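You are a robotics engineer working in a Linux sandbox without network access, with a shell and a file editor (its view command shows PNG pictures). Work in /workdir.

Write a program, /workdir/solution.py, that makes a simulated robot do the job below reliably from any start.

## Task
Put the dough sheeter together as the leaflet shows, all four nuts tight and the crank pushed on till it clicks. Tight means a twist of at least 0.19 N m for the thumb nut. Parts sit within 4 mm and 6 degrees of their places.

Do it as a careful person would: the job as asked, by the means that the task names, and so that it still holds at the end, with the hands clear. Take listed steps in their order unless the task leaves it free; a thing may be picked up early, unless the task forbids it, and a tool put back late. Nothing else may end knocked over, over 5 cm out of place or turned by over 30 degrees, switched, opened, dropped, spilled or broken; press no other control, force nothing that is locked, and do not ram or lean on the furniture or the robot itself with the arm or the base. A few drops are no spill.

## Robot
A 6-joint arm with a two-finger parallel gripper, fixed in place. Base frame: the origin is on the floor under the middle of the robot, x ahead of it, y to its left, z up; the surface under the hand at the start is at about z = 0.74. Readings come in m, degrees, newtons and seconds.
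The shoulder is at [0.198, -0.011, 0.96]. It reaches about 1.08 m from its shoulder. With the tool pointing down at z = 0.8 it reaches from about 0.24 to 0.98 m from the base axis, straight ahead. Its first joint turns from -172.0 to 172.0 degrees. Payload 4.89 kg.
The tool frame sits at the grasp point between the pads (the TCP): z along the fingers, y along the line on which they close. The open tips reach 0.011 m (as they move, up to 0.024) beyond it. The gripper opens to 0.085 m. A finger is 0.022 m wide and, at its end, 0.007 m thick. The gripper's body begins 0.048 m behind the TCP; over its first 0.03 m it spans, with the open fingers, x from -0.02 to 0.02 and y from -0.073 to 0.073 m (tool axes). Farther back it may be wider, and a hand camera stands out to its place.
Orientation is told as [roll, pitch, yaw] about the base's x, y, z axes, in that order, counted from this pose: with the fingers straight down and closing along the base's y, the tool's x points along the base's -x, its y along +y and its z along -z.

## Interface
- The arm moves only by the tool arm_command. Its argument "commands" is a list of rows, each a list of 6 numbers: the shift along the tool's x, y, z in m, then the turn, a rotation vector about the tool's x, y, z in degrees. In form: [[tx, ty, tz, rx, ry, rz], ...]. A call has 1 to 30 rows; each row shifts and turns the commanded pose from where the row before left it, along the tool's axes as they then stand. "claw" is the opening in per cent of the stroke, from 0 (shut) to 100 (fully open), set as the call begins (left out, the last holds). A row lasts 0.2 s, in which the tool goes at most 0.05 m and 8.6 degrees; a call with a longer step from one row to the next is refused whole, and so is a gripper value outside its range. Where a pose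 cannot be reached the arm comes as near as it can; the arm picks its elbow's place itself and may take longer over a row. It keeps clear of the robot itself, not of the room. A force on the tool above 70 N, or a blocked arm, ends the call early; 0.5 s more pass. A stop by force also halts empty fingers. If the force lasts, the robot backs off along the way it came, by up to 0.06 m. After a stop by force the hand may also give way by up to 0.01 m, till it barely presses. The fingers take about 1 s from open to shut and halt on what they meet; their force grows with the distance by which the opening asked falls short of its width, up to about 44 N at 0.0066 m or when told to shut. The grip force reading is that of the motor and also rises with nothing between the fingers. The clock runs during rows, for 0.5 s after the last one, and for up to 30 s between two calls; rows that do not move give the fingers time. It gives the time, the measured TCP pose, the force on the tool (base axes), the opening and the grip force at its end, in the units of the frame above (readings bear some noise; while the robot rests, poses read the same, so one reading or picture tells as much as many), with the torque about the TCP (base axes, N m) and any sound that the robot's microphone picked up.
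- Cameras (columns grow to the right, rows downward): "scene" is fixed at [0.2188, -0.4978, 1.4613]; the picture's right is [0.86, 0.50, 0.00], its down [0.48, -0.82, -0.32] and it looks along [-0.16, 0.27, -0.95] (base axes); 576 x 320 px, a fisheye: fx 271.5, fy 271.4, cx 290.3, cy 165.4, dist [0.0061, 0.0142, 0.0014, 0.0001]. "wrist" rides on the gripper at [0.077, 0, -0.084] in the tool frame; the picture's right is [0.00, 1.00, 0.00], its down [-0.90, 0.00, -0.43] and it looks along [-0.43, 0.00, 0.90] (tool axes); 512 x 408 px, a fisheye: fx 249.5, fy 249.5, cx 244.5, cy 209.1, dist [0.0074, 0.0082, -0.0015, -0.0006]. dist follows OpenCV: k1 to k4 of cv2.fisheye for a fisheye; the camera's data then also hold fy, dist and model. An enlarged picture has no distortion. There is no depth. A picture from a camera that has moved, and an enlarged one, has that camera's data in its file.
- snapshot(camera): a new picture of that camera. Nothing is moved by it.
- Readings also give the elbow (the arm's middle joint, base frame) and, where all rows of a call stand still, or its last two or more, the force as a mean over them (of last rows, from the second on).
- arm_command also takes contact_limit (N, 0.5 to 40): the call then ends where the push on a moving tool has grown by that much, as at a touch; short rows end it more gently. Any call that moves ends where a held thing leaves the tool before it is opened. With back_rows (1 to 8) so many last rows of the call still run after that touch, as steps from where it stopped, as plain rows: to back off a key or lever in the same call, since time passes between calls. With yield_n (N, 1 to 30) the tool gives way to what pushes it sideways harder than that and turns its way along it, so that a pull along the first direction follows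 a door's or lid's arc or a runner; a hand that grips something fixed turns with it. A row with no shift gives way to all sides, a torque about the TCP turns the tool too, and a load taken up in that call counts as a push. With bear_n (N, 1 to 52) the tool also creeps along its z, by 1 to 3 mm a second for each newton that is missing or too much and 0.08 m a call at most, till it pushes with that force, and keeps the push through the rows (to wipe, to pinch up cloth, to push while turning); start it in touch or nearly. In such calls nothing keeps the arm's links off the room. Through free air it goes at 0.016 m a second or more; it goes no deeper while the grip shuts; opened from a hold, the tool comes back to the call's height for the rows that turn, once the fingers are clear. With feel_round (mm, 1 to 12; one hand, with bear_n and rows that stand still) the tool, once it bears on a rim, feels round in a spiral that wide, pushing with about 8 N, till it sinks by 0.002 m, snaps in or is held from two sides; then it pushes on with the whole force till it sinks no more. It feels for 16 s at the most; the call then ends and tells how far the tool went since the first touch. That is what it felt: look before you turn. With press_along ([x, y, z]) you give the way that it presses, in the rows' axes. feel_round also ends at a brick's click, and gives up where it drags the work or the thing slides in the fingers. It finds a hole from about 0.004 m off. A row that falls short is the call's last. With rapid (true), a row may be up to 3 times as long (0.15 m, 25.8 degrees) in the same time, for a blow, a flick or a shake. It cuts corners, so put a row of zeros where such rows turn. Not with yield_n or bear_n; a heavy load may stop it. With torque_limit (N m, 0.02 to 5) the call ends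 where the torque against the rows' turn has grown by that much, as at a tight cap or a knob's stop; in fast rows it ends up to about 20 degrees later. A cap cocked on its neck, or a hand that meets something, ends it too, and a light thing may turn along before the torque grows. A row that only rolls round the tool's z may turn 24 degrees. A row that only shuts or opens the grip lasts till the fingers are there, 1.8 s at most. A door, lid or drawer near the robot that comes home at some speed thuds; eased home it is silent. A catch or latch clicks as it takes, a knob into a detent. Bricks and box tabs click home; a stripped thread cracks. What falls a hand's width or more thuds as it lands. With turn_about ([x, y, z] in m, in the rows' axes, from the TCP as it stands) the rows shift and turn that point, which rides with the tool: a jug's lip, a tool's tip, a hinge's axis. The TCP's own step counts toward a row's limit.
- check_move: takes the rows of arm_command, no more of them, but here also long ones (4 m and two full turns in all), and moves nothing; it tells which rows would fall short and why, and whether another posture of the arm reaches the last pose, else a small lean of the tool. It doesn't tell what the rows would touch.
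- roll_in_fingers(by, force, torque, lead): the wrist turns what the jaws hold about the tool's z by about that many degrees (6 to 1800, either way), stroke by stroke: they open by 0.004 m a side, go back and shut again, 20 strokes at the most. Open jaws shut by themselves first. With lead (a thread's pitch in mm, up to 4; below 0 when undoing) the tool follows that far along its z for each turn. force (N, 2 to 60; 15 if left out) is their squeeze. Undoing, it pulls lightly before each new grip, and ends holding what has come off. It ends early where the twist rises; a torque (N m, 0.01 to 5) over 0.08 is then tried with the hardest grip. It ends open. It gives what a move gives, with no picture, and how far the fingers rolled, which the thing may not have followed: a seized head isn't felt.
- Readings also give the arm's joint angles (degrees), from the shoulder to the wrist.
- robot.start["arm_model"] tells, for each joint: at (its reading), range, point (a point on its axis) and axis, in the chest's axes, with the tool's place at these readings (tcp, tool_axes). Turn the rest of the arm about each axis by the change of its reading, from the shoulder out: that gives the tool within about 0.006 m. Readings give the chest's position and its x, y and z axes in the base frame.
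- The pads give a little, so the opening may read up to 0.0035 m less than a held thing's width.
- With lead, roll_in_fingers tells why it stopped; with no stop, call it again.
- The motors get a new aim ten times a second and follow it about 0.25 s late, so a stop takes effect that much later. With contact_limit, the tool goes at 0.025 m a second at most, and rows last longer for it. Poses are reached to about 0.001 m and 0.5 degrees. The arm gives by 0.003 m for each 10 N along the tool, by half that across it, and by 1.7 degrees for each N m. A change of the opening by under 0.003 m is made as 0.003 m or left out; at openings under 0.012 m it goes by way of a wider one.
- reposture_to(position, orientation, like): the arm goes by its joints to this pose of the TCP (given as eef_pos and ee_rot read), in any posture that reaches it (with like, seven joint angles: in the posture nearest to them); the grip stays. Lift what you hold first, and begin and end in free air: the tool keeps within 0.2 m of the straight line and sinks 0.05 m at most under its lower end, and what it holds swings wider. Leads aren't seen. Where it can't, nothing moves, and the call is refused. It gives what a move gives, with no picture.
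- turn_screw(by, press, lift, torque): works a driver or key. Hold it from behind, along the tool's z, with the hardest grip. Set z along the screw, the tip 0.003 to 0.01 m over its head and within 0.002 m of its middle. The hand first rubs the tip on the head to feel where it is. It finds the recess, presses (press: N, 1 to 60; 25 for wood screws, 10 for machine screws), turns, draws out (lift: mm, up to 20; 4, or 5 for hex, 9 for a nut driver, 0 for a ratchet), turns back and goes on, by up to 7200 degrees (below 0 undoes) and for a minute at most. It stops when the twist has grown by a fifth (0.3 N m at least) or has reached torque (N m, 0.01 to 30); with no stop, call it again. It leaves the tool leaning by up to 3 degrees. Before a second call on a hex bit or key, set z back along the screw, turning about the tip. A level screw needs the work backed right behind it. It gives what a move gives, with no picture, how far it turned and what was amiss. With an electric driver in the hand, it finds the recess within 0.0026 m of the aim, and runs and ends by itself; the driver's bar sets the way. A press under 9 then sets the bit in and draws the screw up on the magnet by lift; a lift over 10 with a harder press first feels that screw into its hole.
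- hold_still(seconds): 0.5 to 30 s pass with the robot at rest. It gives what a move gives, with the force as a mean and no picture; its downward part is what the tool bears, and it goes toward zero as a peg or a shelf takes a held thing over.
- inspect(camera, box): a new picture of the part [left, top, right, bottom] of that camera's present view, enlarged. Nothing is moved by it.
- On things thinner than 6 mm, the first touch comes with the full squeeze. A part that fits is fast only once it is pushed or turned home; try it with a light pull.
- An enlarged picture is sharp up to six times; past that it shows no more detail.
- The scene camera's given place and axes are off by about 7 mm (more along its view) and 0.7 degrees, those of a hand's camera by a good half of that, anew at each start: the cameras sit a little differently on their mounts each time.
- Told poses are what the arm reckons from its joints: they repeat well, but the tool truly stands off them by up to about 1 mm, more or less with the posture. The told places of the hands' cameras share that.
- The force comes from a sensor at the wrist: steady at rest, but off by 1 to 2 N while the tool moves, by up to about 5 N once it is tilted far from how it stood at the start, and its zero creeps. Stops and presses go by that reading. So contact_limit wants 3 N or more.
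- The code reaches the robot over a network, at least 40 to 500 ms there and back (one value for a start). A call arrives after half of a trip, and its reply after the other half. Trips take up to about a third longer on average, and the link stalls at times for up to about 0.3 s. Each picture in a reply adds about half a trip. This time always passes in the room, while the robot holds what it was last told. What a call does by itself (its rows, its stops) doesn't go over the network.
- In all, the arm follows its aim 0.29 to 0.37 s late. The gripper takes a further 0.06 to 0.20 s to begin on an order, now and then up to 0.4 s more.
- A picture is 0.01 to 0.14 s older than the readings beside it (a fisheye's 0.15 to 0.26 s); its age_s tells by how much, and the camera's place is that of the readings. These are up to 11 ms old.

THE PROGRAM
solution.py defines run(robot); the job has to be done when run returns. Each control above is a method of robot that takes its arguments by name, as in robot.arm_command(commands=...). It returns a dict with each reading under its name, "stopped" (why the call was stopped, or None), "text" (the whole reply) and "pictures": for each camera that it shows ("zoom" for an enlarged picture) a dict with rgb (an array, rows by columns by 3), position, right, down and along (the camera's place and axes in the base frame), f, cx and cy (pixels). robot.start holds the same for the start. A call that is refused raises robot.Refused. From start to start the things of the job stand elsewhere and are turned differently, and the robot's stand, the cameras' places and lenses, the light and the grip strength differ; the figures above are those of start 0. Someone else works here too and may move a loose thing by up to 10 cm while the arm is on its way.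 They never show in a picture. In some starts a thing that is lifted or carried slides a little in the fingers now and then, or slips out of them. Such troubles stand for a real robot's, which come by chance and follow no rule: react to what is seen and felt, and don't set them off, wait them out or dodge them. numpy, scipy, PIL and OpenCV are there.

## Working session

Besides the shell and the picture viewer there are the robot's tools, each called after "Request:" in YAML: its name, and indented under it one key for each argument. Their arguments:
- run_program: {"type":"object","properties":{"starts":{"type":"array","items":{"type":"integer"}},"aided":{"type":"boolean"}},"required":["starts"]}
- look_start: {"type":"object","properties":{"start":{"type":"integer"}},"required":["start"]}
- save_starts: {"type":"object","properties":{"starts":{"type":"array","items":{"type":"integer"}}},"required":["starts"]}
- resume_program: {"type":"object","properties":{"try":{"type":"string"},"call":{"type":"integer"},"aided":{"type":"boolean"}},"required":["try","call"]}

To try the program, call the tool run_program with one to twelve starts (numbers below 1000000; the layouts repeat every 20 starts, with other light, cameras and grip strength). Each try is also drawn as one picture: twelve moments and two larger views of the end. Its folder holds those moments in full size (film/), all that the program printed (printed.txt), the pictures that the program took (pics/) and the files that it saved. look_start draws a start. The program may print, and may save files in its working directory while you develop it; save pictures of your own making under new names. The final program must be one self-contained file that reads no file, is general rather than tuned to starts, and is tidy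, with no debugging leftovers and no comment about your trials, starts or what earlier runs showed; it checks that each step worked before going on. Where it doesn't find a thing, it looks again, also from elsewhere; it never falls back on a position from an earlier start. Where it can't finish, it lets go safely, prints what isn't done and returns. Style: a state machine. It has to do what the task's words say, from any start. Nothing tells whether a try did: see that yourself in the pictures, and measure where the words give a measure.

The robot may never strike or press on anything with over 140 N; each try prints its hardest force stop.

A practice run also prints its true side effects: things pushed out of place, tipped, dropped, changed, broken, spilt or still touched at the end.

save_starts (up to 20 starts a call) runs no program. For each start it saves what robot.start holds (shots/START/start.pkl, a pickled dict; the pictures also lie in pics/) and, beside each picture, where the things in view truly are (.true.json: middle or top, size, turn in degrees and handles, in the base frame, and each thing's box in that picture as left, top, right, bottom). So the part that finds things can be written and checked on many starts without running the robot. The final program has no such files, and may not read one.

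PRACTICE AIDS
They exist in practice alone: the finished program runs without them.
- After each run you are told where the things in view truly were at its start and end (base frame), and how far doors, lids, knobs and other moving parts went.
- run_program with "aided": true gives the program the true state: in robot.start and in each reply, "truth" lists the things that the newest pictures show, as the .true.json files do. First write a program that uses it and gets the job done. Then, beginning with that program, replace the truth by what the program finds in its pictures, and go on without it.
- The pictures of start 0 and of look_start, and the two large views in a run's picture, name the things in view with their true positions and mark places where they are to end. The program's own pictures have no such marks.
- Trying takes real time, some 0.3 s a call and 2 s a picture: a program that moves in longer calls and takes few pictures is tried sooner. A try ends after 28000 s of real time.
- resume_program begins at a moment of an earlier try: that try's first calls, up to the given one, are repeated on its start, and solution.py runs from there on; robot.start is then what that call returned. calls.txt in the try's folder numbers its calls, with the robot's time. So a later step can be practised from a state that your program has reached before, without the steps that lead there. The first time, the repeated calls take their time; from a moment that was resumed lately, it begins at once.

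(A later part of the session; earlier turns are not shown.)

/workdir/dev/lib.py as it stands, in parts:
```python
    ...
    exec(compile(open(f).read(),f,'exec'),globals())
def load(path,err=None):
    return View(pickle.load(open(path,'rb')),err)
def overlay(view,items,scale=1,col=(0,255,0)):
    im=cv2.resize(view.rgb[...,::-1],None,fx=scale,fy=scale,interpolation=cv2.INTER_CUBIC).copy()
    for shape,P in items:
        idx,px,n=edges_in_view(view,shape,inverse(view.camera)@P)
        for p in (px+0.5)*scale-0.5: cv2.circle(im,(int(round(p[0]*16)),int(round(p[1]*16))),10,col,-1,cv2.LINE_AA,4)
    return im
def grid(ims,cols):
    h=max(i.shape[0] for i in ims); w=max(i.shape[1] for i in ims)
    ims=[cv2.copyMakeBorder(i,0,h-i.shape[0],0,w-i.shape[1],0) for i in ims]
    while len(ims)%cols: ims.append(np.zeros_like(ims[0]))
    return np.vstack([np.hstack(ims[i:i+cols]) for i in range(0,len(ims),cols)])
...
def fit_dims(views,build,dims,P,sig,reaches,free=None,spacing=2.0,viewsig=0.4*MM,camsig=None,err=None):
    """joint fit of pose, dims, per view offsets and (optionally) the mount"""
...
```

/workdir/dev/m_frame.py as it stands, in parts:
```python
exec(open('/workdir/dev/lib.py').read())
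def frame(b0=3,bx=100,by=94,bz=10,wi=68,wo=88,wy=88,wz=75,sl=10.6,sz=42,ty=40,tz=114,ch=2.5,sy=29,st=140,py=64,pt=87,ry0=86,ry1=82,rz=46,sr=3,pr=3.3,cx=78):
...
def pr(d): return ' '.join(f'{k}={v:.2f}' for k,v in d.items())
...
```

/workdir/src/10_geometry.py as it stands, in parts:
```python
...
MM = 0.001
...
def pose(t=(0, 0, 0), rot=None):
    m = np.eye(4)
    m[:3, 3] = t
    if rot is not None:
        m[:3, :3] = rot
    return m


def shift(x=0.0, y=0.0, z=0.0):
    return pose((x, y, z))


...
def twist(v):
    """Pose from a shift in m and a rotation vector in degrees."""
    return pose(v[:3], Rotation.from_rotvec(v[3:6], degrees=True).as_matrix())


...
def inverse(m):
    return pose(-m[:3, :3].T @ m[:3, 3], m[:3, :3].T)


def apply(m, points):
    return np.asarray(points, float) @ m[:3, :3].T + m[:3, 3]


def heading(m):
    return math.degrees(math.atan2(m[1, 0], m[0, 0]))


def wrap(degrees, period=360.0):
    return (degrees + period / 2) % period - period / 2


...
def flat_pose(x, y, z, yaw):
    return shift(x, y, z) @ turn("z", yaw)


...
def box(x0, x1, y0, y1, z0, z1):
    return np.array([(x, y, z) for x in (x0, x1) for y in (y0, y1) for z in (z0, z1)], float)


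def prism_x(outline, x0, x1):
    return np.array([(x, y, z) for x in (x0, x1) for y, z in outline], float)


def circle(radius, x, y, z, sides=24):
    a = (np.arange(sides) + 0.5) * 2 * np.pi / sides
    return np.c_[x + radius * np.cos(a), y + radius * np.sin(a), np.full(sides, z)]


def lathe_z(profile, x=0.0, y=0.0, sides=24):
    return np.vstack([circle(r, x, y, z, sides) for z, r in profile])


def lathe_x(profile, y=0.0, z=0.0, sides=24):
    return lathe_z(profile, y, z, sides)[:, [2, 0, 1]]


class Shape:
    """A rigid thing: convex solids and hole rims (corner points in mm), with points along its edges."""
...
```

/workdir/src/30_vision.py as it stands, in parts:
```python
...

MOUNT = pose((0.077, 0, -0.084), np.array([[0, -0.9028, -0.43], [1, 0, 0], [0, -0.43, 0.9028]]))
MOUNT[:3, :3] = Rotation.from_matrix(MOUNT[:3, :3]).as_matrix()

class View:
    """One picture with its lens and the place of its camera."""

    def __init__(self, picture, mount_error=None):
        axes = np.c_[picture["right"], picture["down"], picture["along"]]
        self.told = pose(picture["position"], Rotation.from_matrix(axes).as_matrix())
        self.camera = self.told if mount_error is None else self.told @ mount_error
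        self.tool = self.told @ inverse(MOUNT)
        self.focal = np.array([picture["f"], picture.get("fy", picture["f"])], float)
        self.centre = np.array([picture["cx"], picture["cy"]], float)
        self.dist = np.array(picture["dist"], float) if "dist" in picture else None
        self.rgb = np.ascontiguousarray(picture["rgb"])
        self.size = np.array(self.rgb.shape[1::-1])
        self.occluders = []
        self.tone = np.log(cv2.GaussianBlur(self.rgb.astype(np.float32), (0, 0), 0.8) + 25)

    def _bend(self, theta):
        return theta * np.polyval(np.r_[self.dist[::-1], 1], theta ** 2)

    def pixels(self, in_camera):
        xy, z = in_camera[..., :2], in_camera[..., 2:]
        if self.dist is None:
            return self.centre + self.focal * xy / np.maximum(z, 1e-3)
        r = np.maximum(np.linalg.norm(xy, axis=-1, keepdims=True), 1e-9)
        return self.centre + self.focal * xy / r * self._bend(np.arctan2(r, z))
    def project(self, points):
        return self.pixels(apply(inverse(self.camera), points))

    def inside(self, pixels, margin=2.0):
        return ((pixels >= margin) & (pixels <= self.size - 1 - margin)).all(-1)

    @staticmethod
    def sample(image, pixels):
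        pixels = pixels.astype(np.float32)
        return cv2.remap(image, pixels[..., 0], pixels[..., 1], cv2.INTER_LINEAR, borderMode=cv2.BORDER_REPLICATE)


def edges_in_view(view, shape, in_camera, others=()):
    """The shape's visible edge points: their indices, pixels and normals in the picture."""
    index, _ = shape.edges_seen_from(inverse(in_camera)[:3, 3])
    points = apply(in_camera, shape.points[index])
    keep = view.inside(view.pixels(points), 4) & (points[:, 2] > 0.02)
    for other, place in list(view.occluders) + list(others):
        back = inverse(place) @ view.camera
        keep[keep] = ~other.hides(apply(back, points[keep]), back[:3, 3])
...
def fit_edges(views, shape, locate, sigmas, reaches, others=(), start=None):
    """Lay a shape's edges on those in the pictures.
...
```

View /workdir/pics/m.png

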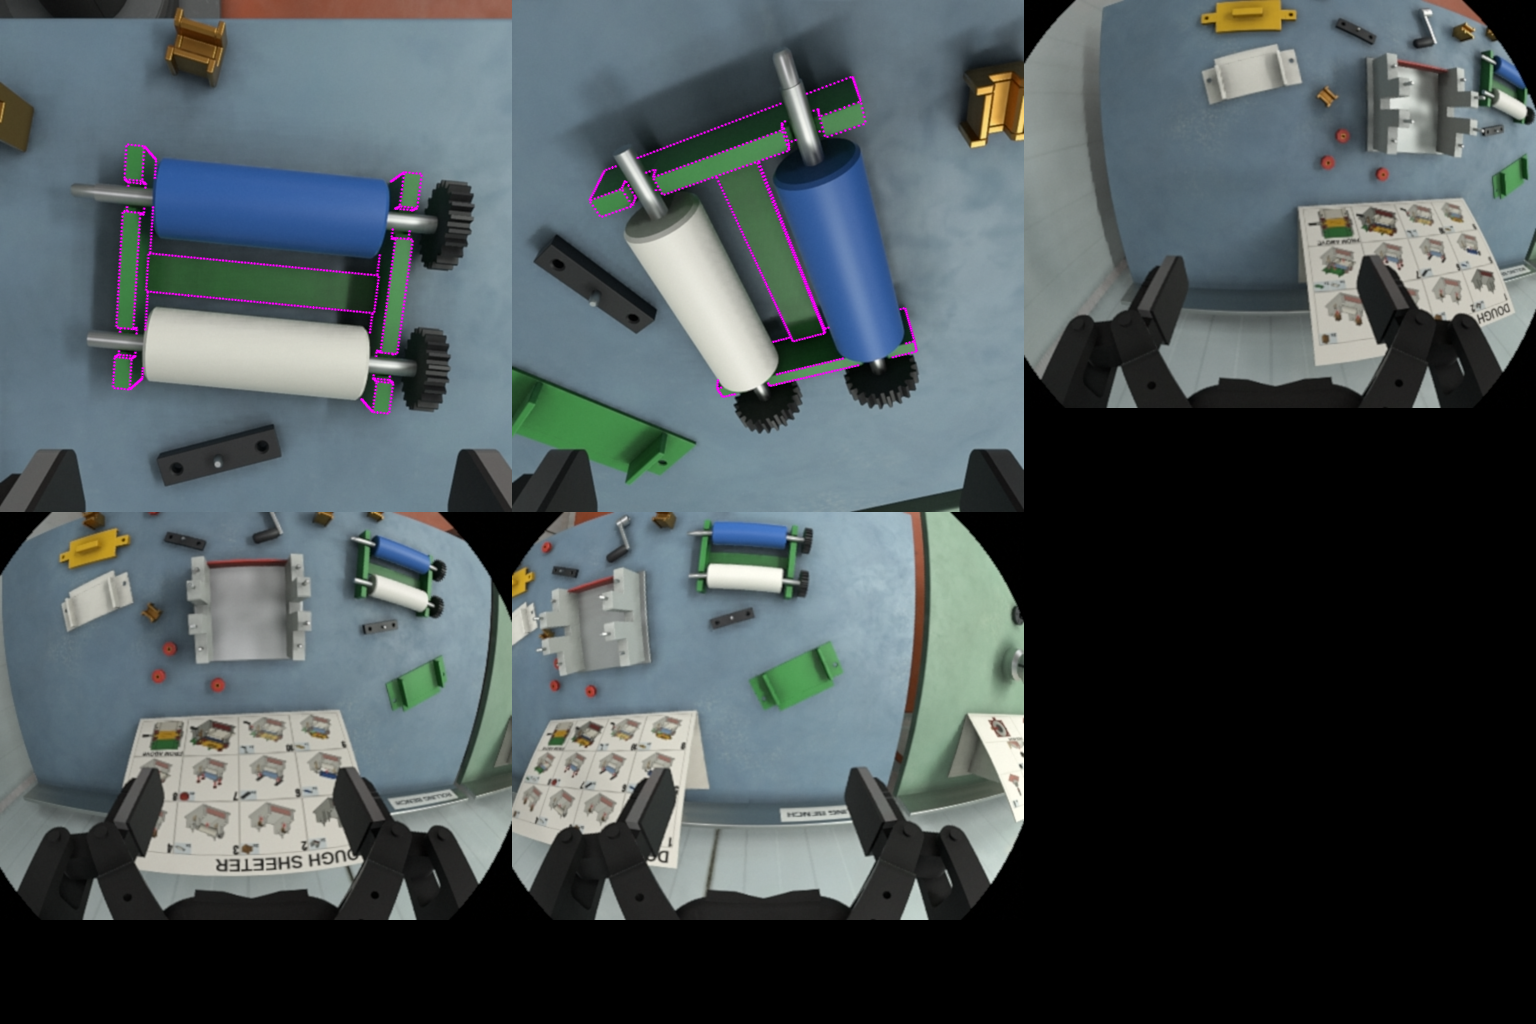

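```bash
cd /workdir; cat > dev/t1.py <<'E'
exec(open('/workdir/dev/m_frame.py').read().split("if __name__")[0])
from scipy.optimize import least_squares
err=np.array([-0.0016,-0.0017,0.0039,0.02,-0.183,-0.015])
V=[load(f'/workdir/sv/19/f{k}.pkl',twist(err)) for k in (1,2,5)]
obs=[(0,(1,0),(275,207)),(0,(-1,0),(440,198)),(0,(1,1),(291,365)),(1,(1,0),(139,207)),(1,(-1,0),(340,198)),(2,(1,0),(38,208)),(2,(-1,0),(184,199)),(2,(-1,1),(164,355))]
def res(p):
    P=flat_pose(p[0],p[1],.74,p[2]); return np.concatenate([V[k].project(apply(P,[[s*p[3],t*p[4],t*p[5]]]))[0]-px for k,(s,t),px in obs])
r=least_squares(res,[.6,-.6,-135,.18,.1,.2]); print(r.x,r.fun)
def leaf(w=170,d=100,h=230):
    return [prism_x([(0,0),(d,h),(2*d,0)],-w,w)],[]
P=flat_pose(r.x[0],r.x[1],.74,r.x[2]); d=dict(w=r.x[3]*1000,d=r.x[4]*1000,h=r.x[5]*1000)
P,d,_,off,q=fit_dims(V,leaf,d,P,[.003,.003,0,0,0,2],np.array([4,3,2,1.5,1])*MM,err=err,spacing=4)
print(q,pr(d),P[:3,3],heading(P))
cv2.imwrite('/workdir/pics/m.png',grid([overlay(v,[(Shape(*leaf(**d),spacing=5),P)],1,(255,0,255)) for v in V],3))
E
python3 dev/t1.py
```

```text
[   0.5647   -0.5861 -132.0751    0.2118    0.1417    0.2686] [-1.9229 -0.4855 -2.4811 -0.1851 -0.1366 -0.2855  1.8645 -0.1826 -0.7823 -0.397   1.0445  0.5703  2.2108 -0.4681 -0.1001  0.2828]
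0.722270135401283 w=212.62 d=151.39 h=264.10 [ 0.5627 -0.5855  0.74  ] -132.09751856149427
```

```bash
cd /workdir; cat > src/20_parts.py <<'E'


# ---------------------------------------------------------------- the things of the job (mm)
#
# In the frame's axes x runs along the rollers toward the crank, y away from the red front panel, z up.
# Every part has the same axes as the frame once it is in its place.

BENCH_Z = 0.74
WALL_X, STUD_Y, PIN_Y = 78.0, 29.0, 64.0
SLOT_Z, WALL_Z, PIN_Z, TOWER_Z, STUD_Z = 45.0, 77.8, 90.0, 116.4, 142.0
SHORT_HEIGHT, TALL_HEIGHT, BAR_HEIGHT, NUT_HEIGHT = 24.0, 47.0, 11.2, 18.0
WHITE_AXIS_Z, BLUE_AXIS_Z = 62.0, 109.0
SHOULDER_X, SHAFT_TIP_X = 100.0, 114.0
SIDES = (-1, 1)


class Kind:
    """A sort of thing: its coloured solids, how it lies on the bench and the turn after which it looks the same."""

    def __init__(self, name, painted, rims=(), spacing=2.0, period=360.0, rest=0.0):
        self.name, self.period, self.rest = name, period, rest * MM
        self.colours = [colour for colour, _ in painted]
        self.shape = Shape([solid for _, solid in painted], rims, spacing)
        low, high = self.shape.corners.min(0), self.shape.corners.max(0)
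        self.middle, self.radius = (low + high) / 2, np.linalg.norm(high - low) / 2


def paint(colour, *solids):
    return [(colour, solid) for solid in solids]


def frame_kind():
    parts = paint("white", box(-100, 100, -93.4, 93.4, 3, 13)) + paint("red", box(-68, 68, -86, -82, 13, 48.6))
    for s in SIDES:
        x0, x1 = s * 68, s * 88
        parts += paint("white", box(x0, x1, -88, 88, 13, SLOT_Z))
        for t in SIDES:
            tower = [(t * 10.5, SLOT_Z), (t * 40, SLOT_Z), (t * 40, TOWER_Z), (t * 12.5, TOWER_Z),
                     (t * 10.5, TOWER_Z - 2)]
            parts += paint("white", box(x0, x1, t * 40, t * 88, SLOT_Z, WALL_Z), prism_x(tower, x0, x1))
            parts += paint(None, lathe_z([(TOWER_Z, 3), (STUD_Z - 1, 3), (STUD_Z, 2.2)], s * WALL_X, t * STUD_Y, 16),
                           lathe_z([(WALL_Z, 3.4), (PIN_Z - 2, 3.4), (PIN_Z, 2.2)], s * WALL_X, t * PIN_Y, 16))
    return Kind("frame", parts)


def block_kind(name, height):
    floor = height - 12.4
    solids = [box(-13.7, 13.7, -9.7, 9.7, 0, floor)]
    for t in SIDES:
        cheek = [(t * 5.3, floor), (t * 9.7, floor), (t * 9.7, height), (t * 7.1, height), (t * 5.3, height - 1.8)]
        solids.append(prism_x(cheek, -13.7, 13.7))
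        solids += [box(s * 10.7, s * 13.7, t * 9.7, t * 13.7, 0, height) for s in SIDES]
    return Kind(name, paint("brass", *solids), spacing=1.0, period=180.0)


def roller_kind(colour, with_tip):
    parts = paint(colour, lathe_x([(-63, 20.5), (-61.5, 22), (61.5, 22), (63, 20.5)], sides=32))
    parts += paint("black", lathe_x([(-106, 24), (-95, 24)])) + paint(None, lathe_x([(-95, 5), (99.5, 5)], sides=16))
    if with_tip:
        parts += paint(None, lathe_x([(99.5, 4), (SHAFT_TIP_X - 1.5, 4), (SHAFT_TIP_X, 2.8)], sides=16))
    return Kind(colour + " roller", parts, rest=31.0)


def rack_kind():
    solids = [box(-73, 73, -12, 12, 0, 4.7)]
    for s in SIDES:
        solids += [box(s * 73, s * 83, -70, 70, 0, 25), box(s * 73, s * 83, -33.5, 33.5, 25, 33)]
        solids += [box(s * 73, s * 83, t * 50.5, t * 70, 25, 33) for t in SIDES]
    return Kind("roller rest", paint("green", *solids), spacing=3.0, period=180.0)


def bar_kind():
    parts = paint("black", box(-10, 10, -40, 40, 0, BAR_HEIGHT))
    parts += paint(None, lathe_z([(BAR_HEIGHT, 3), (20.7, 3), (22.7, 2)], sides=16))
    return Kind("clamp bar", parts, [circle(4.6, 0, t * STUD_Y, BAR_HEIGHT, 16) for t in SIDES], 1.5, 180.0)


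def nut_kind():
    parts = paint("red", lathe_z([(5, 13.1), (NUT_HEIGHT - 1.8, 13.1), (NUT_HEIGHT, 11.3)]))
    parts += paint("brass", lathe_z([(0, 7), (5, 7)]))
    return Kind("thumb nut", parts, [circle(r, 0, 0, NUT_HEIGHT, 16) for r in (3.3, 4.4)], 1.0, 0.0)


def table_kind(colour):
    solids = [box(-88, 88, -46, 22, 0, 4), box(-60, 60, 22, 38, 0, 4)]
    solids += [box(s * 53, s * 59, -46, 20, 4, 26) for s in SIDES]
    return Kind(colour + " dough table", paint(colour, *solids), [circle(4, s * WALL_X, 0, 4, 16) for s in SIDES])


def guard_kind():
    solids = [box(-60, 60, -32, 32, 8, 12), box(-27, 27, -6.5, 6.5, 12, 32)]
    for s in SIDES:
        solids += [box(-60, 60, s * 29, s * 32, 0, 8), box(s * 60, s * 68, -10, 10, 8, 12),
                   box(s * 68, s * 88, -10, 10, 0, 12)]
    return Kind("finger guard", paint("yellow", *solids), [circle(4.3, s * WALL_X, 0, 12, 16) for s in SIDES],
                period=180.0)


def crank_kind():
    parts = paint("steel", lathe_x([(0, 10), (1, 11), (24, 11), (25, 10)]), box(17.3, 23.2, 0, 72, -6.8, 6.8))
    parts += paint("black", lathe_x([(23.2, 7.8), (27, 11), (68.2, 11), (72, 7.8)], 65, 0))
    return Kind("crank", parts, spacing=1.5, rest=11.0)


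FRAME, RACK, BAR, NUT, GUARD, CRANK = frame_kind(), rack_kind(), bar_kind(), nut_kind(), guard_kind(), crank_kind()
SHORT_BLOCK, TALL_BLOCK = block_kind("short block", SHORT_HEIGHT), block_kind("tall block", TALL_HEIGHT)
WHITE_ROLLER, BLUE_ROLLER = roller_kind("white", False), roller_kind("blue", True)
WHITE_TABLE, GREEN_TABLE = table_kind("white"), table_kind("green")
LEAFLET = Kind("leaflet", paint("white", prism_x([(0, 0), (151, 264), (152, 263), (1, 0)], -212, 212)), spacing=6.0)


# ---------------------------------------------------------------- the hand (tool axes)

def tip_depth(width):
    """How far the finger tips reach beyond the TCP at this opening (m)."""
    return math.sqrt(0.0575 ** 2 - (width / 2 - 0.0057) ** 2) - 0.033


@functools.lru_cache(maxsize=None)
def _hand_shape(width_mm):
    half, tip = width_mm / 2, tip_depth(width_mm * MM) / MM
    solids = [lathe_z([(-64, 32), (-80, 42), (-170, 44), (-300, 62)], sides=12), box(64, 101, -16, 16, -112, -78),
              box(30, 70, -6, 6, -112, -98)]
    for s in SIDES:
        knuckle = [(half + 1.5, tip - 40), (half + 13.5, tip - 40), (19, -80), (7, -80)]
        linkage = [(half + 8, tip - 26), (half + 31, tip - 48), (70, -72), (66, -94), (30, -94)]
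        solids += [box(-11, 11, s * half, s * (half + 7.5), tip - 38, tip),
                   prism_x([(s * y, z) for y, z in knuckle], -19.5, 19.5),
                   prism_x([(s * y, z) for y, z in linkage], -13.5, 13.5)]
    return Shape(solids, spacing=3.0)


def hand_shape(width):
    return _hand_shape(round(width / MM))
E
sed -i '1s/^import math/import functools\nimport math/' src/10_geometry.py
cat > dev/truth.py <<'E'
KINDS={'sheeter frame':FRAME,'short bearing block':SHORT_BLOCK,'tall bearing block':TALL_BLOCK,'clamp bar':BAR,'white roller':WHITE_ROLLER,'blue roller':BLUE_ROLLER,'green dough table':GREEN_TABLE,'white dough table':WHITE_TABLE,'finger guard':GUARD,'thumb nut':NUT,'roller rest':RACK,'sheeter crank':CRANK}
def truth_items(s):
    out=[]
    for t in json.load(open(f'/workdir/sv/{s}/truth.json')):
        k=KINDS.get(t['name'])
        if k is None: continue
        yaw=t['yaw']-(90 if k in (WHITE_ROLLER,BLUE_ROLLER,CRANK) else 0)
        P=flat_pose(*t['centre'][:2],.74+k.rest,yaw)@shift(-k.middle[0],-k.middle[1],0)
        out.append((k,P))
    return out
def far_views(s,c='f'):
    out=[]
    for k in range(6):
        p=pickle.load(open(f'/workdir/sv/{s}/{c}{k}.pkl','rb'))
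        if (p['p'][0]-p['p'][1])*.7071>.7: out.append(p)
    return out
E
cat > dev/t1.py <<'E'
exec(open('/workdir/dev/lib.py').read()); exec(open('/workdir/dev/truth.py').read())
import matplotlib; matplotlib.use('Agg'); import matplotlib.pyplot as plt
rng=np.random.default_rng(0); D={}
for s in range(20):
    items=truth_items(s); tab=[]
    Vs=[View(p) for p in far_views(s)]
    for v in Vs:
        F=items[[k for k,_ in items].index(FRAME)][1]
        g=rng.uniform(-1,1,(600,2))*[.15,.4]; u,w=g[:,0]+(F[0,3]-F[1,3])*.7071-.03,g[:,1]
        px=v.project(np.c_[(u+w)*.7071,(w-u)*.7071,np.full(600,.74)]); px=px[v.inside(px)&(px[:,1]<240)]
        v.l=np.log(cv2.GaussianBlur(v.rgb.astype(np.float32),(0,0),.8)+10)
        tab.append(v.sample(v.l,px[None])[0])
    ref=np.median(np.vstack(tab),0); print(s,(np.exp(ref)-10).round(),[ (np.exp(np.median(t,0)[1])-10).round() for t in tab])
    D.setdefault('table',[]).append(np.vstack(tab)[::6]-ref)
    for v in Vs:
        for k,P in items:
            for c,sol in zip(k.colours,k.shape.solids):
                if c is None or (k is FRAME and c=='red'): continue
                w=rng.dirichlet(np.ones(len(sol))*2/len(sol)*4,3); px=v.project(apply(P,w@sol)); px=px[v.inside(px)&(px[:,1]<240)]
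                if len(px): D.setdefault(c if k is not FRAME else 'frame',[]).append(v.sample(v.l,px[None])[0]-ref)
cols=dict(table='c',frame='0.6',white='m',red='r',brass='brown',yellow='y',green='g',blue='b',black='k',steel='orange')
f,ax=plt.subplots(1,2,figsize=(18,9))
for c,l in D.items():
    l=np.vstack(l); a=l[:,0]-l[:,1]; b=l[:,2]-l[:,1]; L=l.mean(1)
    ax[0].plot(a,b,'.',color=cols[c],ms=2); ax[1].plot(a-b,L,'.',color=cols[c],ms=2)
for a in ax: a.grid()
plt.tight_layout(); plt.savefig('/workdir/pics/m.png',dpi=80)
E
python3 dev/t1.py
```

```text
Traceback (most recent call last):
  File "/workdir/dev/t1.py", line 2, in <module>
    import matplotlib; matplotlib.use('Agg'); import matplotlib.pyplot as plt
    ^^^^^^^^^^^^^^^^^
ModuleNotFoundError: No module named 'matplotlib'
```

View /workdir/pics/m.png

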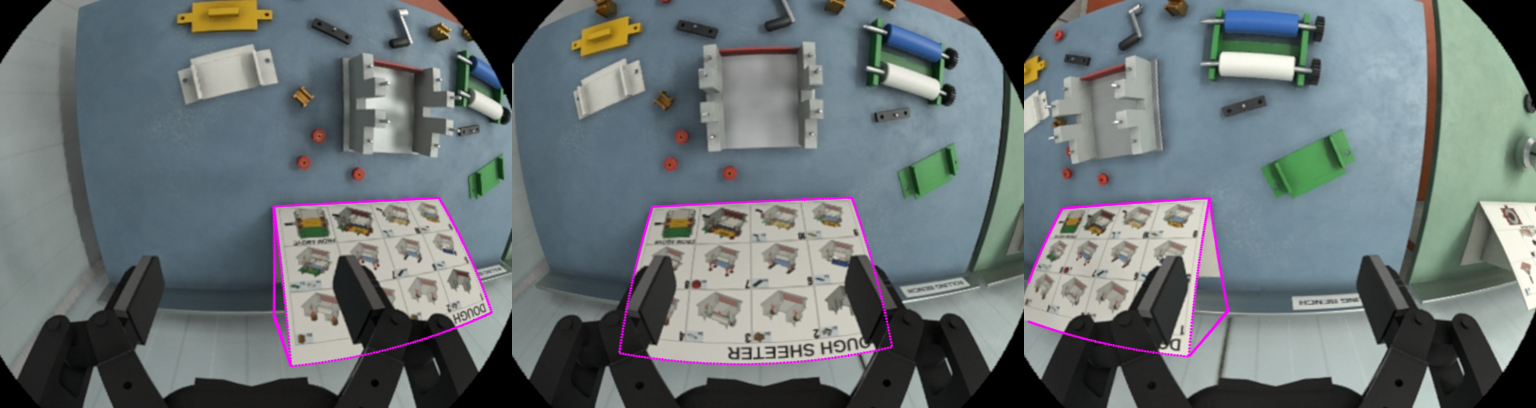

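```bash
cd /workdir; python3 - <<'E'
s=open('dev/t1.py').read()
s=s.replace("import matplotlib; matplotlib.use('Agg'); import matplotlib.pyplot as plt\n","")
s=s[:s.index("cols=dict")]+'''
cols=dict(table=(200,200,0),frame=(150,150,150),white=(255,0,255),red=(0,0,255),brass=(30,80,140),yellow=(0,200,220),green=(0,170,0),blue=(255,0,0),black=(0,0,0),steel=(0,140,255))
im=np.full((700,1400,3),255,np.uint8)
A=lambda a,b:(int(250+a*200),int(200-b*200)); B=lambda a,b:(int(900+a*200),int(280-b*200))
for t in np.arange(-3,3,.5):
    for f,x0,x1 in ((A,-1.2,2.1),(B,-.9,2.4)):
        cv2.line(im,f(x0,t),f(x1,t),(0,0,0) if t==0 else (210,210,210))
        if x0<t<x1: cv2.line(im,f(t,-3),f(t,3),(0,0,0) if t==0 else (210,210,210))
for c,l in D.items():
    l=np.vstack(l); a=l[:,0]-l[:,1]; b=l[:,2]-l[:,1]; L=l.mean(1)
    print(c,np.percentile(a,[10,50,90]).round(2),np.percentile(b,[10,50,90]).round(2),np.percentile(L,[10,50,90]).round(2))
    for i in range(len(a)): cv2.circle(im,A(a[i],b[i]),1,cols[c],-1); cv2.circle(im,B(a[i]-b[i],L[i]),1,cols[c],-1)
cv2.imwrite('/workdir/pics/m.png',im)
'''
open('dev/t1.py','w').write(s)
E
python3 dev/t1.py
```

```text
0 [ 95. 115. 126.] [np.float32(108.0), np.float32(116.0), np.float32(117.0)]
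1 [102. 125. 139.] [np.float32(117.0), np.float32(123.0), np.float32(129.0)]
2 [104. 124. 138.] [np.float32(121.0), np.float32(123.0), np.float32(126.0)]
3 [ 98. 118. 121.] [np.float32(118.0), np.float32(121.0), np.float32(117.0)]
4 [118. 149. 176.] [np.float32(143.0), np.float32(155.0), np.float32(146.0)]
5 [106. 123. 130.] [np.float32(124.0), np.float32(126.0), np.float32(119.0)]
6 [144. 177. 197.] [np.float32(164.0), np.float32(177.0), np.float32(182.0)]
7 [101. 122. 127.] [np.float32(116.0), np.float32(132.0), np.float32(116.0)]
8 [115. 140. 152.] [np.float32(125.0), np.float32(143.0), np.float32(147.0)]
9 [115. 138. 147.] [np.float32(141.0), np.float32(141.0), np.float32(136.0)]
10 [103. 120. 128.] [np.float32(121.0), np.float32(113.0), np.float32(123.0)]
11 [134. 157. 162.] [np.float32(143.0), np.float32(158.0), np.float32(165.0)]
12 [100. 120. 115.] [np.float32(126.0), np.float32(118.0), np.float32(115.0)]
13 [118. 139. 149.] [np.float32(133.0), np.float32(138.0), np.float32(144.0)]
14 [123. 139. 146.] [np.float32(136.0), np.float32(137.0), np.float32(155.0)]
15 [112. 135. 146.] [np.float32(139.0), np.float32(136.0), np.float32(129.0)]
16 [108. 137. 159.] [np.float32(137.0), np.float32(137.0), np.float32(136.0)]
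17 [114. 138. 158.] [np.float32(128.0), np.float32(145.0), np.float32(136.0)]
18 [116. 142. 163.] [np.float32(127.0), np.float32(160.0), np.float32(158.0)]
19 [107. 123. 131.] [np.float32(115.0), np.float32(121.0), np.float32(132.0)]
table [-0.03  0.    0.13] [-0.12  0.01  0.04] [-0.33  0.    0.27]
frame [0.08 0.11 0.13] [-0.1  -0.09 -0.05] [-0.32  0.14  0.34]
brass [0.06 0.3  0.63] [-0.7  -0.32 -0.02] [-0.84 -0.4  -0.01]
black [-0.04  0.09  0.13] [-0.13 -0.06  0.  ] [-1.52 -0.74 -0.22]
white [0.12 0.14 0.16] [-0.12 -0.1  -0.07] [0.18 0.38 0.57]
blue [-0.35 -0.24 -0.11] [0.26 0.36 0.41] [-0.47 -0.11  0.11]
green [-0.63 -0.41 -0.25] [-0.7  -0.53 -0.35] [-1.03 -0.23 -0.01]
yellow [0.2  0.34 0.38] [-1.31 -1.12 -0.37] [-0.49 -0.18 -0.05]
red [0.48 0.79 0.96] [-0.42 -0.2  -0.06] [-0.54 -0.29 -0.02]
steel [0.03 0.09 0.13] [-0.07 -0.05 -0.01] [-0.57 -0.27  0.1 ]
```

View /workdir/pics/m.png

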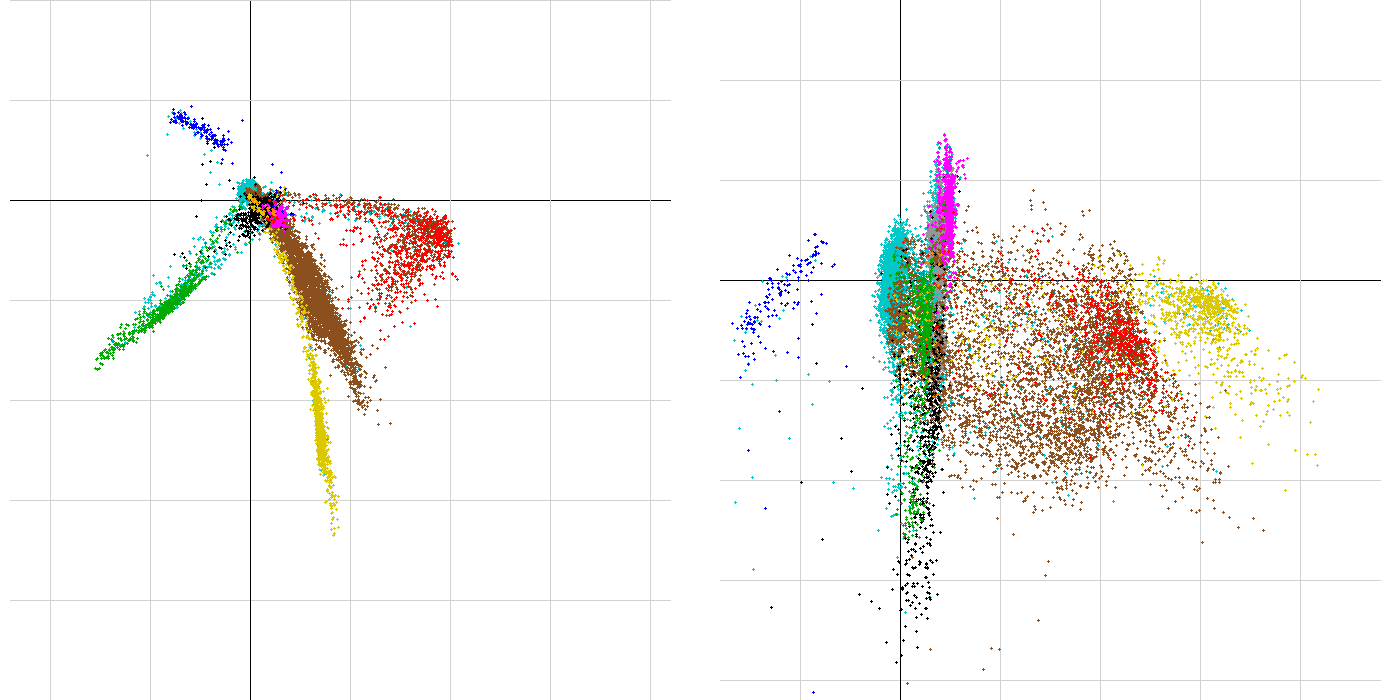

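```bash
cd /workdir; python3 - <<'E'
s=open('src/20_parts.py').read()
a=s.index("@functools.lru_cache(maxsize=None)\ndef _hand_shape")
s=s[:a]+'''@functools.lru_cache(maxsize=None)
def _hand_shape(width_mm, with_wrist):
    half, tip = width_mm / 2, tip_depth(width_mm * MM) / MM
    solids = [lathe_z([(-64, 32), (-80, 42), (-90, 42)], sides=12)]
    for s in SIDES:
        knuckle = [(half + 1.5, tip - 40), (half + 13.5, tip - 40), (19, -80), (7, -80)]
        linkage = [(half + 8, tip - 26), (half + 31, tip - 48), (70, -72), (66, -94), (30, -94)]
        solids += [box(-11, 11, s * half, s * (half + 7.5), tip - 38, tip),
                   prism_x([(s * y, z) for y, z in knuckle], -19.5, 19.5),
                   prism_x([(s * y, z) for y, z in linkage], -13.5, 13.5)]
    if with_wrist:
        solids += [lathe_z([(-90, 42), (-170, 44), (-300, 62)], sides=12), box(64, 101, -16, 16, -112, -78),
                   box(30, 70, -6, 6, -112, -98)]
    return Shape(solids, spacing=3.0)


def hand_shape(width, with_wrist=True):
    """The gripper at this opening; with the wrist comes the camera's housing, too."""
    return _hand_shape(round(width / MM), with_wrist)
'''
open('src/20_parts.py','w').write(s)
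s=open('src/30_vision.py').read()
a=s.index("MOUNT = pose"); b=s.index("    def _bend")
s=s[:a]+'''class View:
    """One picture with its lens, the place of its camera and the hand as it stood."""

    def __init__(self, picture, tool, width, mount_error):
        axes = np.c_[picture["right"], picture["down"], picture["along"]]
        self.told = pose(picture["position"], Rotation.from_matrix(axes).as_matrix())
        self.camera = self.told @ mount_error
        self.tool = tool
        self.focal = np.array([picture["f"], picture.get("fy", picture["f"])], float)
        self.centre = np.array([picture["cx"], picture["cy"]], float)
        self.dist = np.array(picture["dist"], float) if "dist" in picture else None
        self.rgb = np.ascontiguousarray(picture["rgb"])
        self.size = np.array(self.rgb.shape[1::-1])
        self.occluders = [(hand_shape(width, False), tool)]
        self.tone = np.log(cv2.GaussianBlur(self.rgb.astype(np.float32), (0, 0), 0.8) + 25)

'''+s[b:]
s=s.replace('''    def inside(self, pixels, margin=2.0):
        return ((pixels >= margin) & (pixels <= self.size - 1 - margin)).all(-1)
''','''    def inside(self, pixels, margin=2.0):
        within = ((pixels >= margin) & (pixels <= self.size - 1 - margin)).all(-1)
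        if self.dist is not None:
            within &= np.linalg.norm((pixels - self.centre) / self.focal, axis=-1) < FISHEYE_LIMIT
        return within

    def silhouette(self, shape, place, margin):
        """The pixels that a shape covers, widened by a margin in pixels."""
        mask = np.zeros(self.rgb.shape[:2], np.uint8)
        for solid in shape.solids:
            points = apply(inverse(self.camera) @ place, np.vstack([solid, (solid + np.roll(solid, 1, 0)) / 2]))
            if points[:, 2].max() > 0.01:
                pixels = np.clip(self.pixels(points), -3000, 3000)
                cv2.fillConvexPoly(mask, cv2.convexHull(pixels.round().astype(np.int32)), 1)
        return cv2.dilate(mask, np.ones((2 * margin + 1,) * 2, np.uint8)) > 0
''')
s=s.replace("class View:","FISHEYE_LIMIT = 1.03\n\n\nclass View:")
s=s.replace('''        return cv2.remap(image, pixels[..., 0], pixels[..., 1], cv2.INTER_LINEAR, borderMode=cv2.BORDER_REPLICATE)''','''        return cv2.remap(image, pixels, None, cv2.INTER_LINEAR, borderMode=cv2.BORDER_REPLICATE)''')
s=s.replace("pixels = pixels.astype(np.float32)","pixels = np.ascontiguousarray(pixels, np.float32)")
open('src/30_vision.py','w').write(s)
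s=open('dev/lib.py').read()
s=s.replace('''def load(path,err=None):
    return View(pickle.load(open(path,'rb')),err)''','''MOUNT0 = pose((0.0768, 0, -0.0845), Rotation.from_matrix(np.array([[0, -0.9028, -0.43], [1, 0, 0], [0, -0.43, 0.9028]])).as_matrix())
def mkview(p,err=None,width=0.085):
    v=View(p,np.eye(4),p.get('width',width),np.eye(4) if err is None else err); v.tool=p['tool'] if 'tool' in p else v.told@inverse(MOUNT0); v.occluders=[(v.occluders[0][0],v.tool)]; return v
def load(path,err=None): return mkview(pickle.load(open(path,'rb')),err)''')
open('dev/lib.py','w').write(s)
E
cat > src/40_finder.py <<'E'


# ---------------------------------------------------------------- finding things by their colours

HUES = {"red": (-15, 22, 0.25), "brass": (-61, 13, 0.25), "yellow": (-74, 8, 0.55), "green": (-128, 20, 0.18),
        "blue": (123, 25, 0.15)}


class Thing:
    """A thing of some kind and where it was last seen."""

    def __init__(self, kind, place, score=1.0):
        self.kind, self.place, self.score = kind, place, score

    @property
    def middle(self):
        return apply(self.place, self.kind.middle)

    @property
    def body(self):
        return self.kind.shape, self.place


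def ramp(x, low, high):
    return np.clip((x - low) / (high - low), 0, 1)


def log_colours(view):
    return np.log(cv2.GaussianBlur(view.rgb.astype(np.float32), (0, 0), 0.8) + 10)


def bench_colour(views):
    """The commonest bluish colour in the pictures, as logarithms of red, green and blue."""
    pixels = np.vstack([log_colours(view)[::3, ::3].reshape(-1, 3) for view in views])
    pixels = pixels[pixels.min(1) > np.log(60)]
    blueness = pixels[:, 2] - pixels[:, 0]
    chosen = pixels[blueness > np.percentile(blueness, 60)]
    for width in (0.1, 0.07, 0.05):
        difference = pixels - np.median(chosen, axis=0)
        chosen = pixels[np.abs(difference - difference[:, 1:2]).max(1) < width]
    return np.median(chosen, axis=0)


class ColourMap:
    """For one picture: how much each pixel looks like each colour, and which pixels are still unexplained."""

    def __init__(self, view, bench):
        self.view = view
        logs = log_colours(view) - bench.astype(np.float32)
        a, b, light = logs[..., 0] - logs[..., 1], logs[..., 2] - logs[..., 1], logs.mean(-1)
        chroma, hue = np.hypot(a, b), np.degrees(np.arctan2(b, a))
        self.like = {name: ramp(chroma, least, least + 0.2) * ramp(np.abs(wrap(hue - middle)), 1.6 * spread, spread)
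                     for name, (middle, spread, least) in HUES.items()}
        neutral = ramp(a - b, 0.06, 0.15) * ramp(np.hypot(a - 0.12, b + 0.09), 0.2, 0.1)
        self.like["white"] = neutral * ramp(light, -0.8, -0.3)
        self.like["steel"] = neutral * ramp(light, -1.2, -0.8)
        self.like["black"] = ramp(chroma, 0.4, 0.25) * ramp(light - 1.5 * (a - b), -0.45, -0.8)
        self.like["bench"] = ramp(a - b, 0.15, 0.06) * ramp(chroma, 0.2, 0.1) * ramp(light, -1.0, -0.7)
        rows, columns = np.indices(view.rgb.shape[:2])
        self.open = view.inside(np.dstack([columns, rows]), 1).astype(np.float32)
        for shape, place in view.occluders:
            self.cover(shape, place, round(0.04 * view.focal[0]))

    def cover(self, shape, place, margin=2):
        self.open[self.view.silhouette(shape, place, margin)] = 0

    def layer(self, colour):
        return np.dstack([self.like[colour] * self.open, self.open]).astype(np.float32)


class TopView:
    """A kind in one attitude as seen from above: points of each colour on it, and a ring of points around it."""

    def __init__(self, kind, attitude):
        corners = apply(attitude, kind.shape.corners)
        step, gap = max(kind.radius / 25, 1.5 * MM), max(kind.radius / 12, 4 * MM)
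        low, high = corners.min(0) - 2 * gap, corners.max(0) + 2 * gap
        grid = np.stack(np.meshgrid(*(np.arange(low[i], high[i], step) for i in (0, 1)), indexing="ij"), -1)
        top, owner = np.full(grid.shape[:2], -np.inf), np.full(grid.shape[:2], -1)
        for i, planes in enumerate(kind.shape.planes):
            planes = planes @ inverse(attitude)
            rise = np.where(np.abs(planes[:, 2]) < 1e-6, 1e-6, planes[:, 2])
            z = -(grid @ planes[:, :2].T + planes[:, 3]) / rise
            upper, lower = z[..., rise > 0].min(-1), z[..., rise < 0].max(-1)
            higher = (upper > lower) & (upper > top)
            top[higher], owner[higher] = upper[higher], i
        self.patches = {}
        for colour in dict.fromkeys(filter(None, kind.colours)):
            cells = np.isin(owner, [i for i, c in enumerate(kind.colours) if c == colour])
            if cells.sum() > 3:
                self.patches[colour] = self._some(np.c_[grid[cells], top[cells]], 90)
        self.main = max(self.patches, key=lambda c: np.isin(owner, np.flatnonzero(np.array(kind.colours) == c)).sum())
        away, nearest = ndimage.distance_transform_edt(owner < 0, return_indices=True)
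        cells = np.abs(away * step - gap) < step
        self.ring = self._some(np.c_[grid[cells], top[tuple(nearest)][cells]], 60)
        self.centre = self.patches[self.main].mean(0)

    @staticmethod
    def _some(points, count):
        return points[np.random.default_rng(0).permutation(len(points))[:count]]


class Search:
    """Looks for things in a set of pictures; what has been found is covered up for the searches that follow."""

    def __init__(self, views, bench, bench_z, known=()):
        self.views, self.bench_z, self.known = views, bench_z, []
        self.maps = [ColourMap(view, bench) for view in views]
        for thing in known:
            self.accept(thing)

    def accept(self, thing):
        self.known.append(thing)
        for colours in self.maps:
            colours.cover(*thing.body)

    def _shares(self, colour, points, shifts, unseen):
        """How much of the colour lies at the points (yaw, point) when moved by the shifts."""
        total = 0.0
        for colours in self.maps:
            view = colours.view
            base = view.project(points).reshape(-1, 1, 2).astype(np.float32)
            pixels = base
            for axis in (0, 1):
                slope = (view.project(points + np.eye(3)[axis] * 5 * MM).reshape(-1, 1, 2) - base) / (5 * MM)
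                pixels = pixels + slope.astype(np.float32) * shifts[None, :, axis, None].astype(np.float32)
            total = total + view.sample(colours.layer(colour), pixels)
        return ((total[..., 0] + 0.2 * unseen) / (total[..., 1] + 0.2)).reshape(*points.shape[:2], len(shifts))

    def _scores(self, top, centre, yaws, shifts):
        places = np.array([flat_pose(*centre, self.bench_z, yaw) @ shift(*-top.centre[:2]) for yaw in yaws])

        def share(colour, points, unseen):
            return self._shares(colour, points @ places[:, :3, :3].transpose(0, 2, 1) + places[:, None, :3, 3],
                                shifts, unseen)

        weights = {colour: 2.0 if colour == top.main else 1.0 for colour in top.patches}
        inner = sum(w * share(c, top.patches[c], 0.3).mean(1) for c, w in weights.items()) / sum(weights.values())
        rings = (top.ring, top.ring * (1, 1, 0))
        bare = np.maximum(*(share("bench", ring, 0.5) for ring in rings)).mean(1)
        alike = np.minimum(*(share(top.main, ring, 0.3) for ring in rings)).mean(1)
        return inner * (0.3 + 0.35 * bare + 0.35 * (1 - alike)), places

    def _peaks(self, kind, top, centre, reach, count):
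        step = max(kind.radius / 8, 3 * MM)
        axis = np.arange(-reach, reach, step)
        grid = np.stack(np.meshgrid(axis + centre[0], axis + centre[1], [self.bench_z + top.centre[2]]), -1)[:, :, 0]
        total = sum(c.view.sample(c.layer(top.main), c.view.project(grid)) for c in self.maps)
        amount = total[..., 0] / (total[..., 1] + 0.2)
        size = top.patches[top.main][:, :2].std(0).mean() / step
        blob = ndimage.gaussian_filter(amount, size) - 0.7 * ndimage.gaussian_filter(amount, 2 * size)
        peaks = np.argwhere((blob == ndimage.maximum_filter(blob, 5)) & (blob > 0.04))
        return [grid[tuple(peak)][:2] for peak in sorted(peaks, key=lambda peak: -blob[tuple(peak)])[:count]]

    def guesses(self, kind, attitude, centre, reach, count):
        """Scores and places that the colours suggest within reach of the centre, the best first."""
        top = TopView(kind, attitude)
        square = np.stack(np.meshgrid(*[np.linspace(-1, 1, 9)] * 2), -1).reshape(-1, 2)
        upright = attitude[2, 2] > 0.99
        yaws = np.arange(0, (kind.period or 1) if upright else 360, 10.0)
        found = []
        for peak in self._peaks(kind, top, centre, reach, count):
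            spot, tried, span = peak, yaws, 0.3 * kind.radius
            for _ in range(2):
                scores, places = self._scores(top, spot, tried, square * span)
                i, j = np.unravel_index(scores.argmax(), scores.shape)
                place = shift(*square[j] * span) @ places[i] @ attitude
                spot, span = spot + square[j] * span, span / 3
                tried = tried[i] + (np.arange(-7.5, 8, 2.5) if len(yaws) > 1 else np.zeros(1))
            found.append((float(scores.max()), place))
        return sorted(found, key=lambda guess: -guess[0])

    def settle(self, kind, guess, reach):
        """Fit the edges of a thing that lies on the bench; blocks are tried in more turns than their outline tells."""
        middle = apply(guess, kind.middle)
        near = [t.body for t in self.known if np.linalg.norm(t.middle - middle) < t.kind.radius + kind.radius + 0.1]
        fits = []
        for yaw in (0, 30, 60, 90, 120, 150) if kind in (SHORT_BLOCK, TALL_BLOCK) else (0,):
            origin = flat_pose(middle[0], middle[1], self.bench_z, yaw)
            lying = shift(-middle[0], -middle[1], -self.bench_z) @ guess
            starts = [inverse(view.camera) @ origin for view in self.views]
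            sigmas = (reach, reach, 0, 0, 0, 10 if kind.period or guess[2, 2] < 0.99 else 0)
            params, score = fit_edges(self.views, kind.shape, lambda p, k: starts[k] @ twist(p) @ lying, sigmas,
                                      (reach, 0.6 * reach, 0.3 * reach), near)
            fits.append(Thing(kind, origin @ twist(params) @ lying, score))
        return max(fits, key=lambda thing: thing.score)
E
cat > dev/t1.py <<'E'
exec(open('/workdir/dev/lib.py').read()); exec(open('/workdir/dev/truth.py').read())
from multiprocessing import Pool
ORDER=[(FRAME,1),(LEAFLET,1),(BLUE_ROLLER,1),(WHITE_ROLLER,1),(RACK,1),(GUARD,1),(GREEN_TABLE,1),(WHITE_TABLE,1),(CRANK,1),(BAR,2),(TALL_BLOCK,4),(NUT,4)]
def one(s):
    t0=time.time(); items=truth_items(s); V=[mkview(p) for p in far_views(s)]
    bc=bench_colour(V); S=Search(V,bc,.74); out=f'{s} '
    for kind,n in ORDER:
        G=S.guesses(kind,shift(z=kind.rest),(.45,-.45),.65,n+5)
        out+=f' | {kind.name[:7]} '
        for sc,P in G[:n]:
            th=S.settle(kind,P,max(5*MM,kind.radius/15))
            T=[Q for k,Q in items if k is kind or (kind is TALL_BLOCK and k is SHORT_BLOCK)]
            e=''
            if T:
                Q=min(T,key=lambda Q:np.linalg.norm(Q[:2,3]-th.place[:2,3])); d=np.linalg.norm(Q[:2,3]-th.place[:2,3])*1000; a=wrap(heading(Q)-heading(th.place),kind.period or 1e-6)
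                if d>10 or (abs(a)>5 and kind is not TALL_BLOCK): e=f'!!{d:.0f},{a:.0f}'
            out+=f'{sc*100:.0f}/{th.score*100:.0f}{e} '; S.accept(th)
        if len(G)>n: out+=f'({G[n][0]*100:.0f})'
    im=overlay(V[1],[t.body for t in S.known],1,(255,0,255))
    return out+f' {time.time()-t0:.0f}s',im
if __name__=='__main__':
    cv2.setNumThreads(1)
    R=Pool(2).map(one,range(int(sys.argv[1]),int(sys.argv[2])))
    for o,_ in R: print(o)
    cv2.imwrite('/workdir/pics/m.png',grid([i for _,i in R],4))
E
OMP_NUM_THREADS=1 python3 dev/t1.py 0 8
```

```text
0  | frame 73/52 (45) | leaflet 65/25 (59) | blue ro 74/75  | white r 74/73 (64) | roller  60/62 (60) | finger  84/72  | green d 88/74  | white d 87/79 (65) | crank 82/65 (56) | clamp b 80/63 74/65 (62) | tall bl 69/63 60/42 60/45!!26,-40 59/37 (38) | thumb n 75/74 74/65 71/61 71/69 (60) 7s
1  | frame 74/62 (44) | leaflet 65/67 (60) | blue ro 60/73  | white r 74/77 (68) | roller  61/72 (59) | finger  81/70  | green d 87/77 (8) | white d 86/70 (57) | crank 84/70 (66) | clamp b 84/61 71/70 (64) | tall bl 64/64 63/43 57/39 42/29!!15,86 (16) | thumb n 76/61 74/66 71/60 70/63 (60) 7s
2  | frame 67/67 (46) | leaflet 60/13 (58) | blue ro 69/76  | white r 73/82 (70) | roller  56/84 (55) | finger  84/79 (14) | green d 89/83 (13) | white d 89/72 (58) | crank 76/71 (60) | clamp b 63/47!!500,-5 58/22!!256,-60 (47) | tall bl 59/66 58/57 55/34!!360,-72 51/42!!287,11 (50) | thumb n 76/74 73/71 70/71 68/72 (61) 7s
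3  | frame 75/51 (43) | leaflet 62/14 (61) | blue ro 69/62!!17,-0  | white r 65/55!!25,-0 (62) | roller  54/20 (53) | finger  82/73 (13) | green d 55/32!!17,2 (40) | white d 87/75 (59) | crank 70/49 (57) | clamp b 57/27!!284,31 46/25!!519,32 (45) | tall bl 58/43!!17,12 56/50 54/36!!302,78 54/37!!303,-45 (48) | thumb n 66/56 66/50 63/45!!12,-0 62/46!!390,-0 (60) 7s
4  | frame 72/49 (44) | leaflet 66/66 (63) | blue ro 76/75!!11,-0  | white r 64/36!!545,-25 (63) | roller  57/53 (57) | finger  81/63!!11,-0  | green d 88/77  | white d 84/55!!19,-0 (57) | crank 74/55 (59) | clamp b 74/70 71/58 (60) | tall bl 70/54 69/66!!12,-9 66/48 57/48!!12,-3 (29) | thumb n 75/52 72/55 71/49 70/55!!12,0 (64) 7s
5  | frame 71/54 (44) | leaflet 63/49 (62) | blue ro 67/62  | white r 69/59 (64) | roller  54/26 (44) | finger  80/71  | green d 57/65 (43) | white d 84/67 (65) | crank 77/61 (58) | clamp b 78/75 65/46!!692,-28 (64) | tall bl 63/52 62/58 53/42 48/38 (19) | thumb n 75/58 74/55 68/63 67/64 (54) 7s
6  | frame 72/51 (44) | leaflet 66/52 (62) | blue ro 56/48  | white r 71/62 (68) | roller  58/28 (53) | finger  82/58  | green d 58/37!!28,-180 (44) | white d 84/60!!11,-0 (59) | crank 77/58 (60) | clamp b 77/62!!11,0 62/47!!534,68 (58) | tall bl 63/58 63/61 57/36!!11,12 50/34!!16,8 (25) | thumb n 76/63 73/63 70/54 66/60 (60) 7s
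7  | frame 74/59 (46) | leaflet 68/66 (61) | blue ro 78/72  | white r 74/72 (66) | roller  65/61 (52) | finger  82/81  | green d 89/80  | white d 82/74 (68) | crank 84/59 (64) | clamp b 77/82 69/69 (66) | tall bl 65/58 64/54 56/42 50/36 (19) | thumb n 77/66 75/62 75/64 73/65 (65) 6s
```

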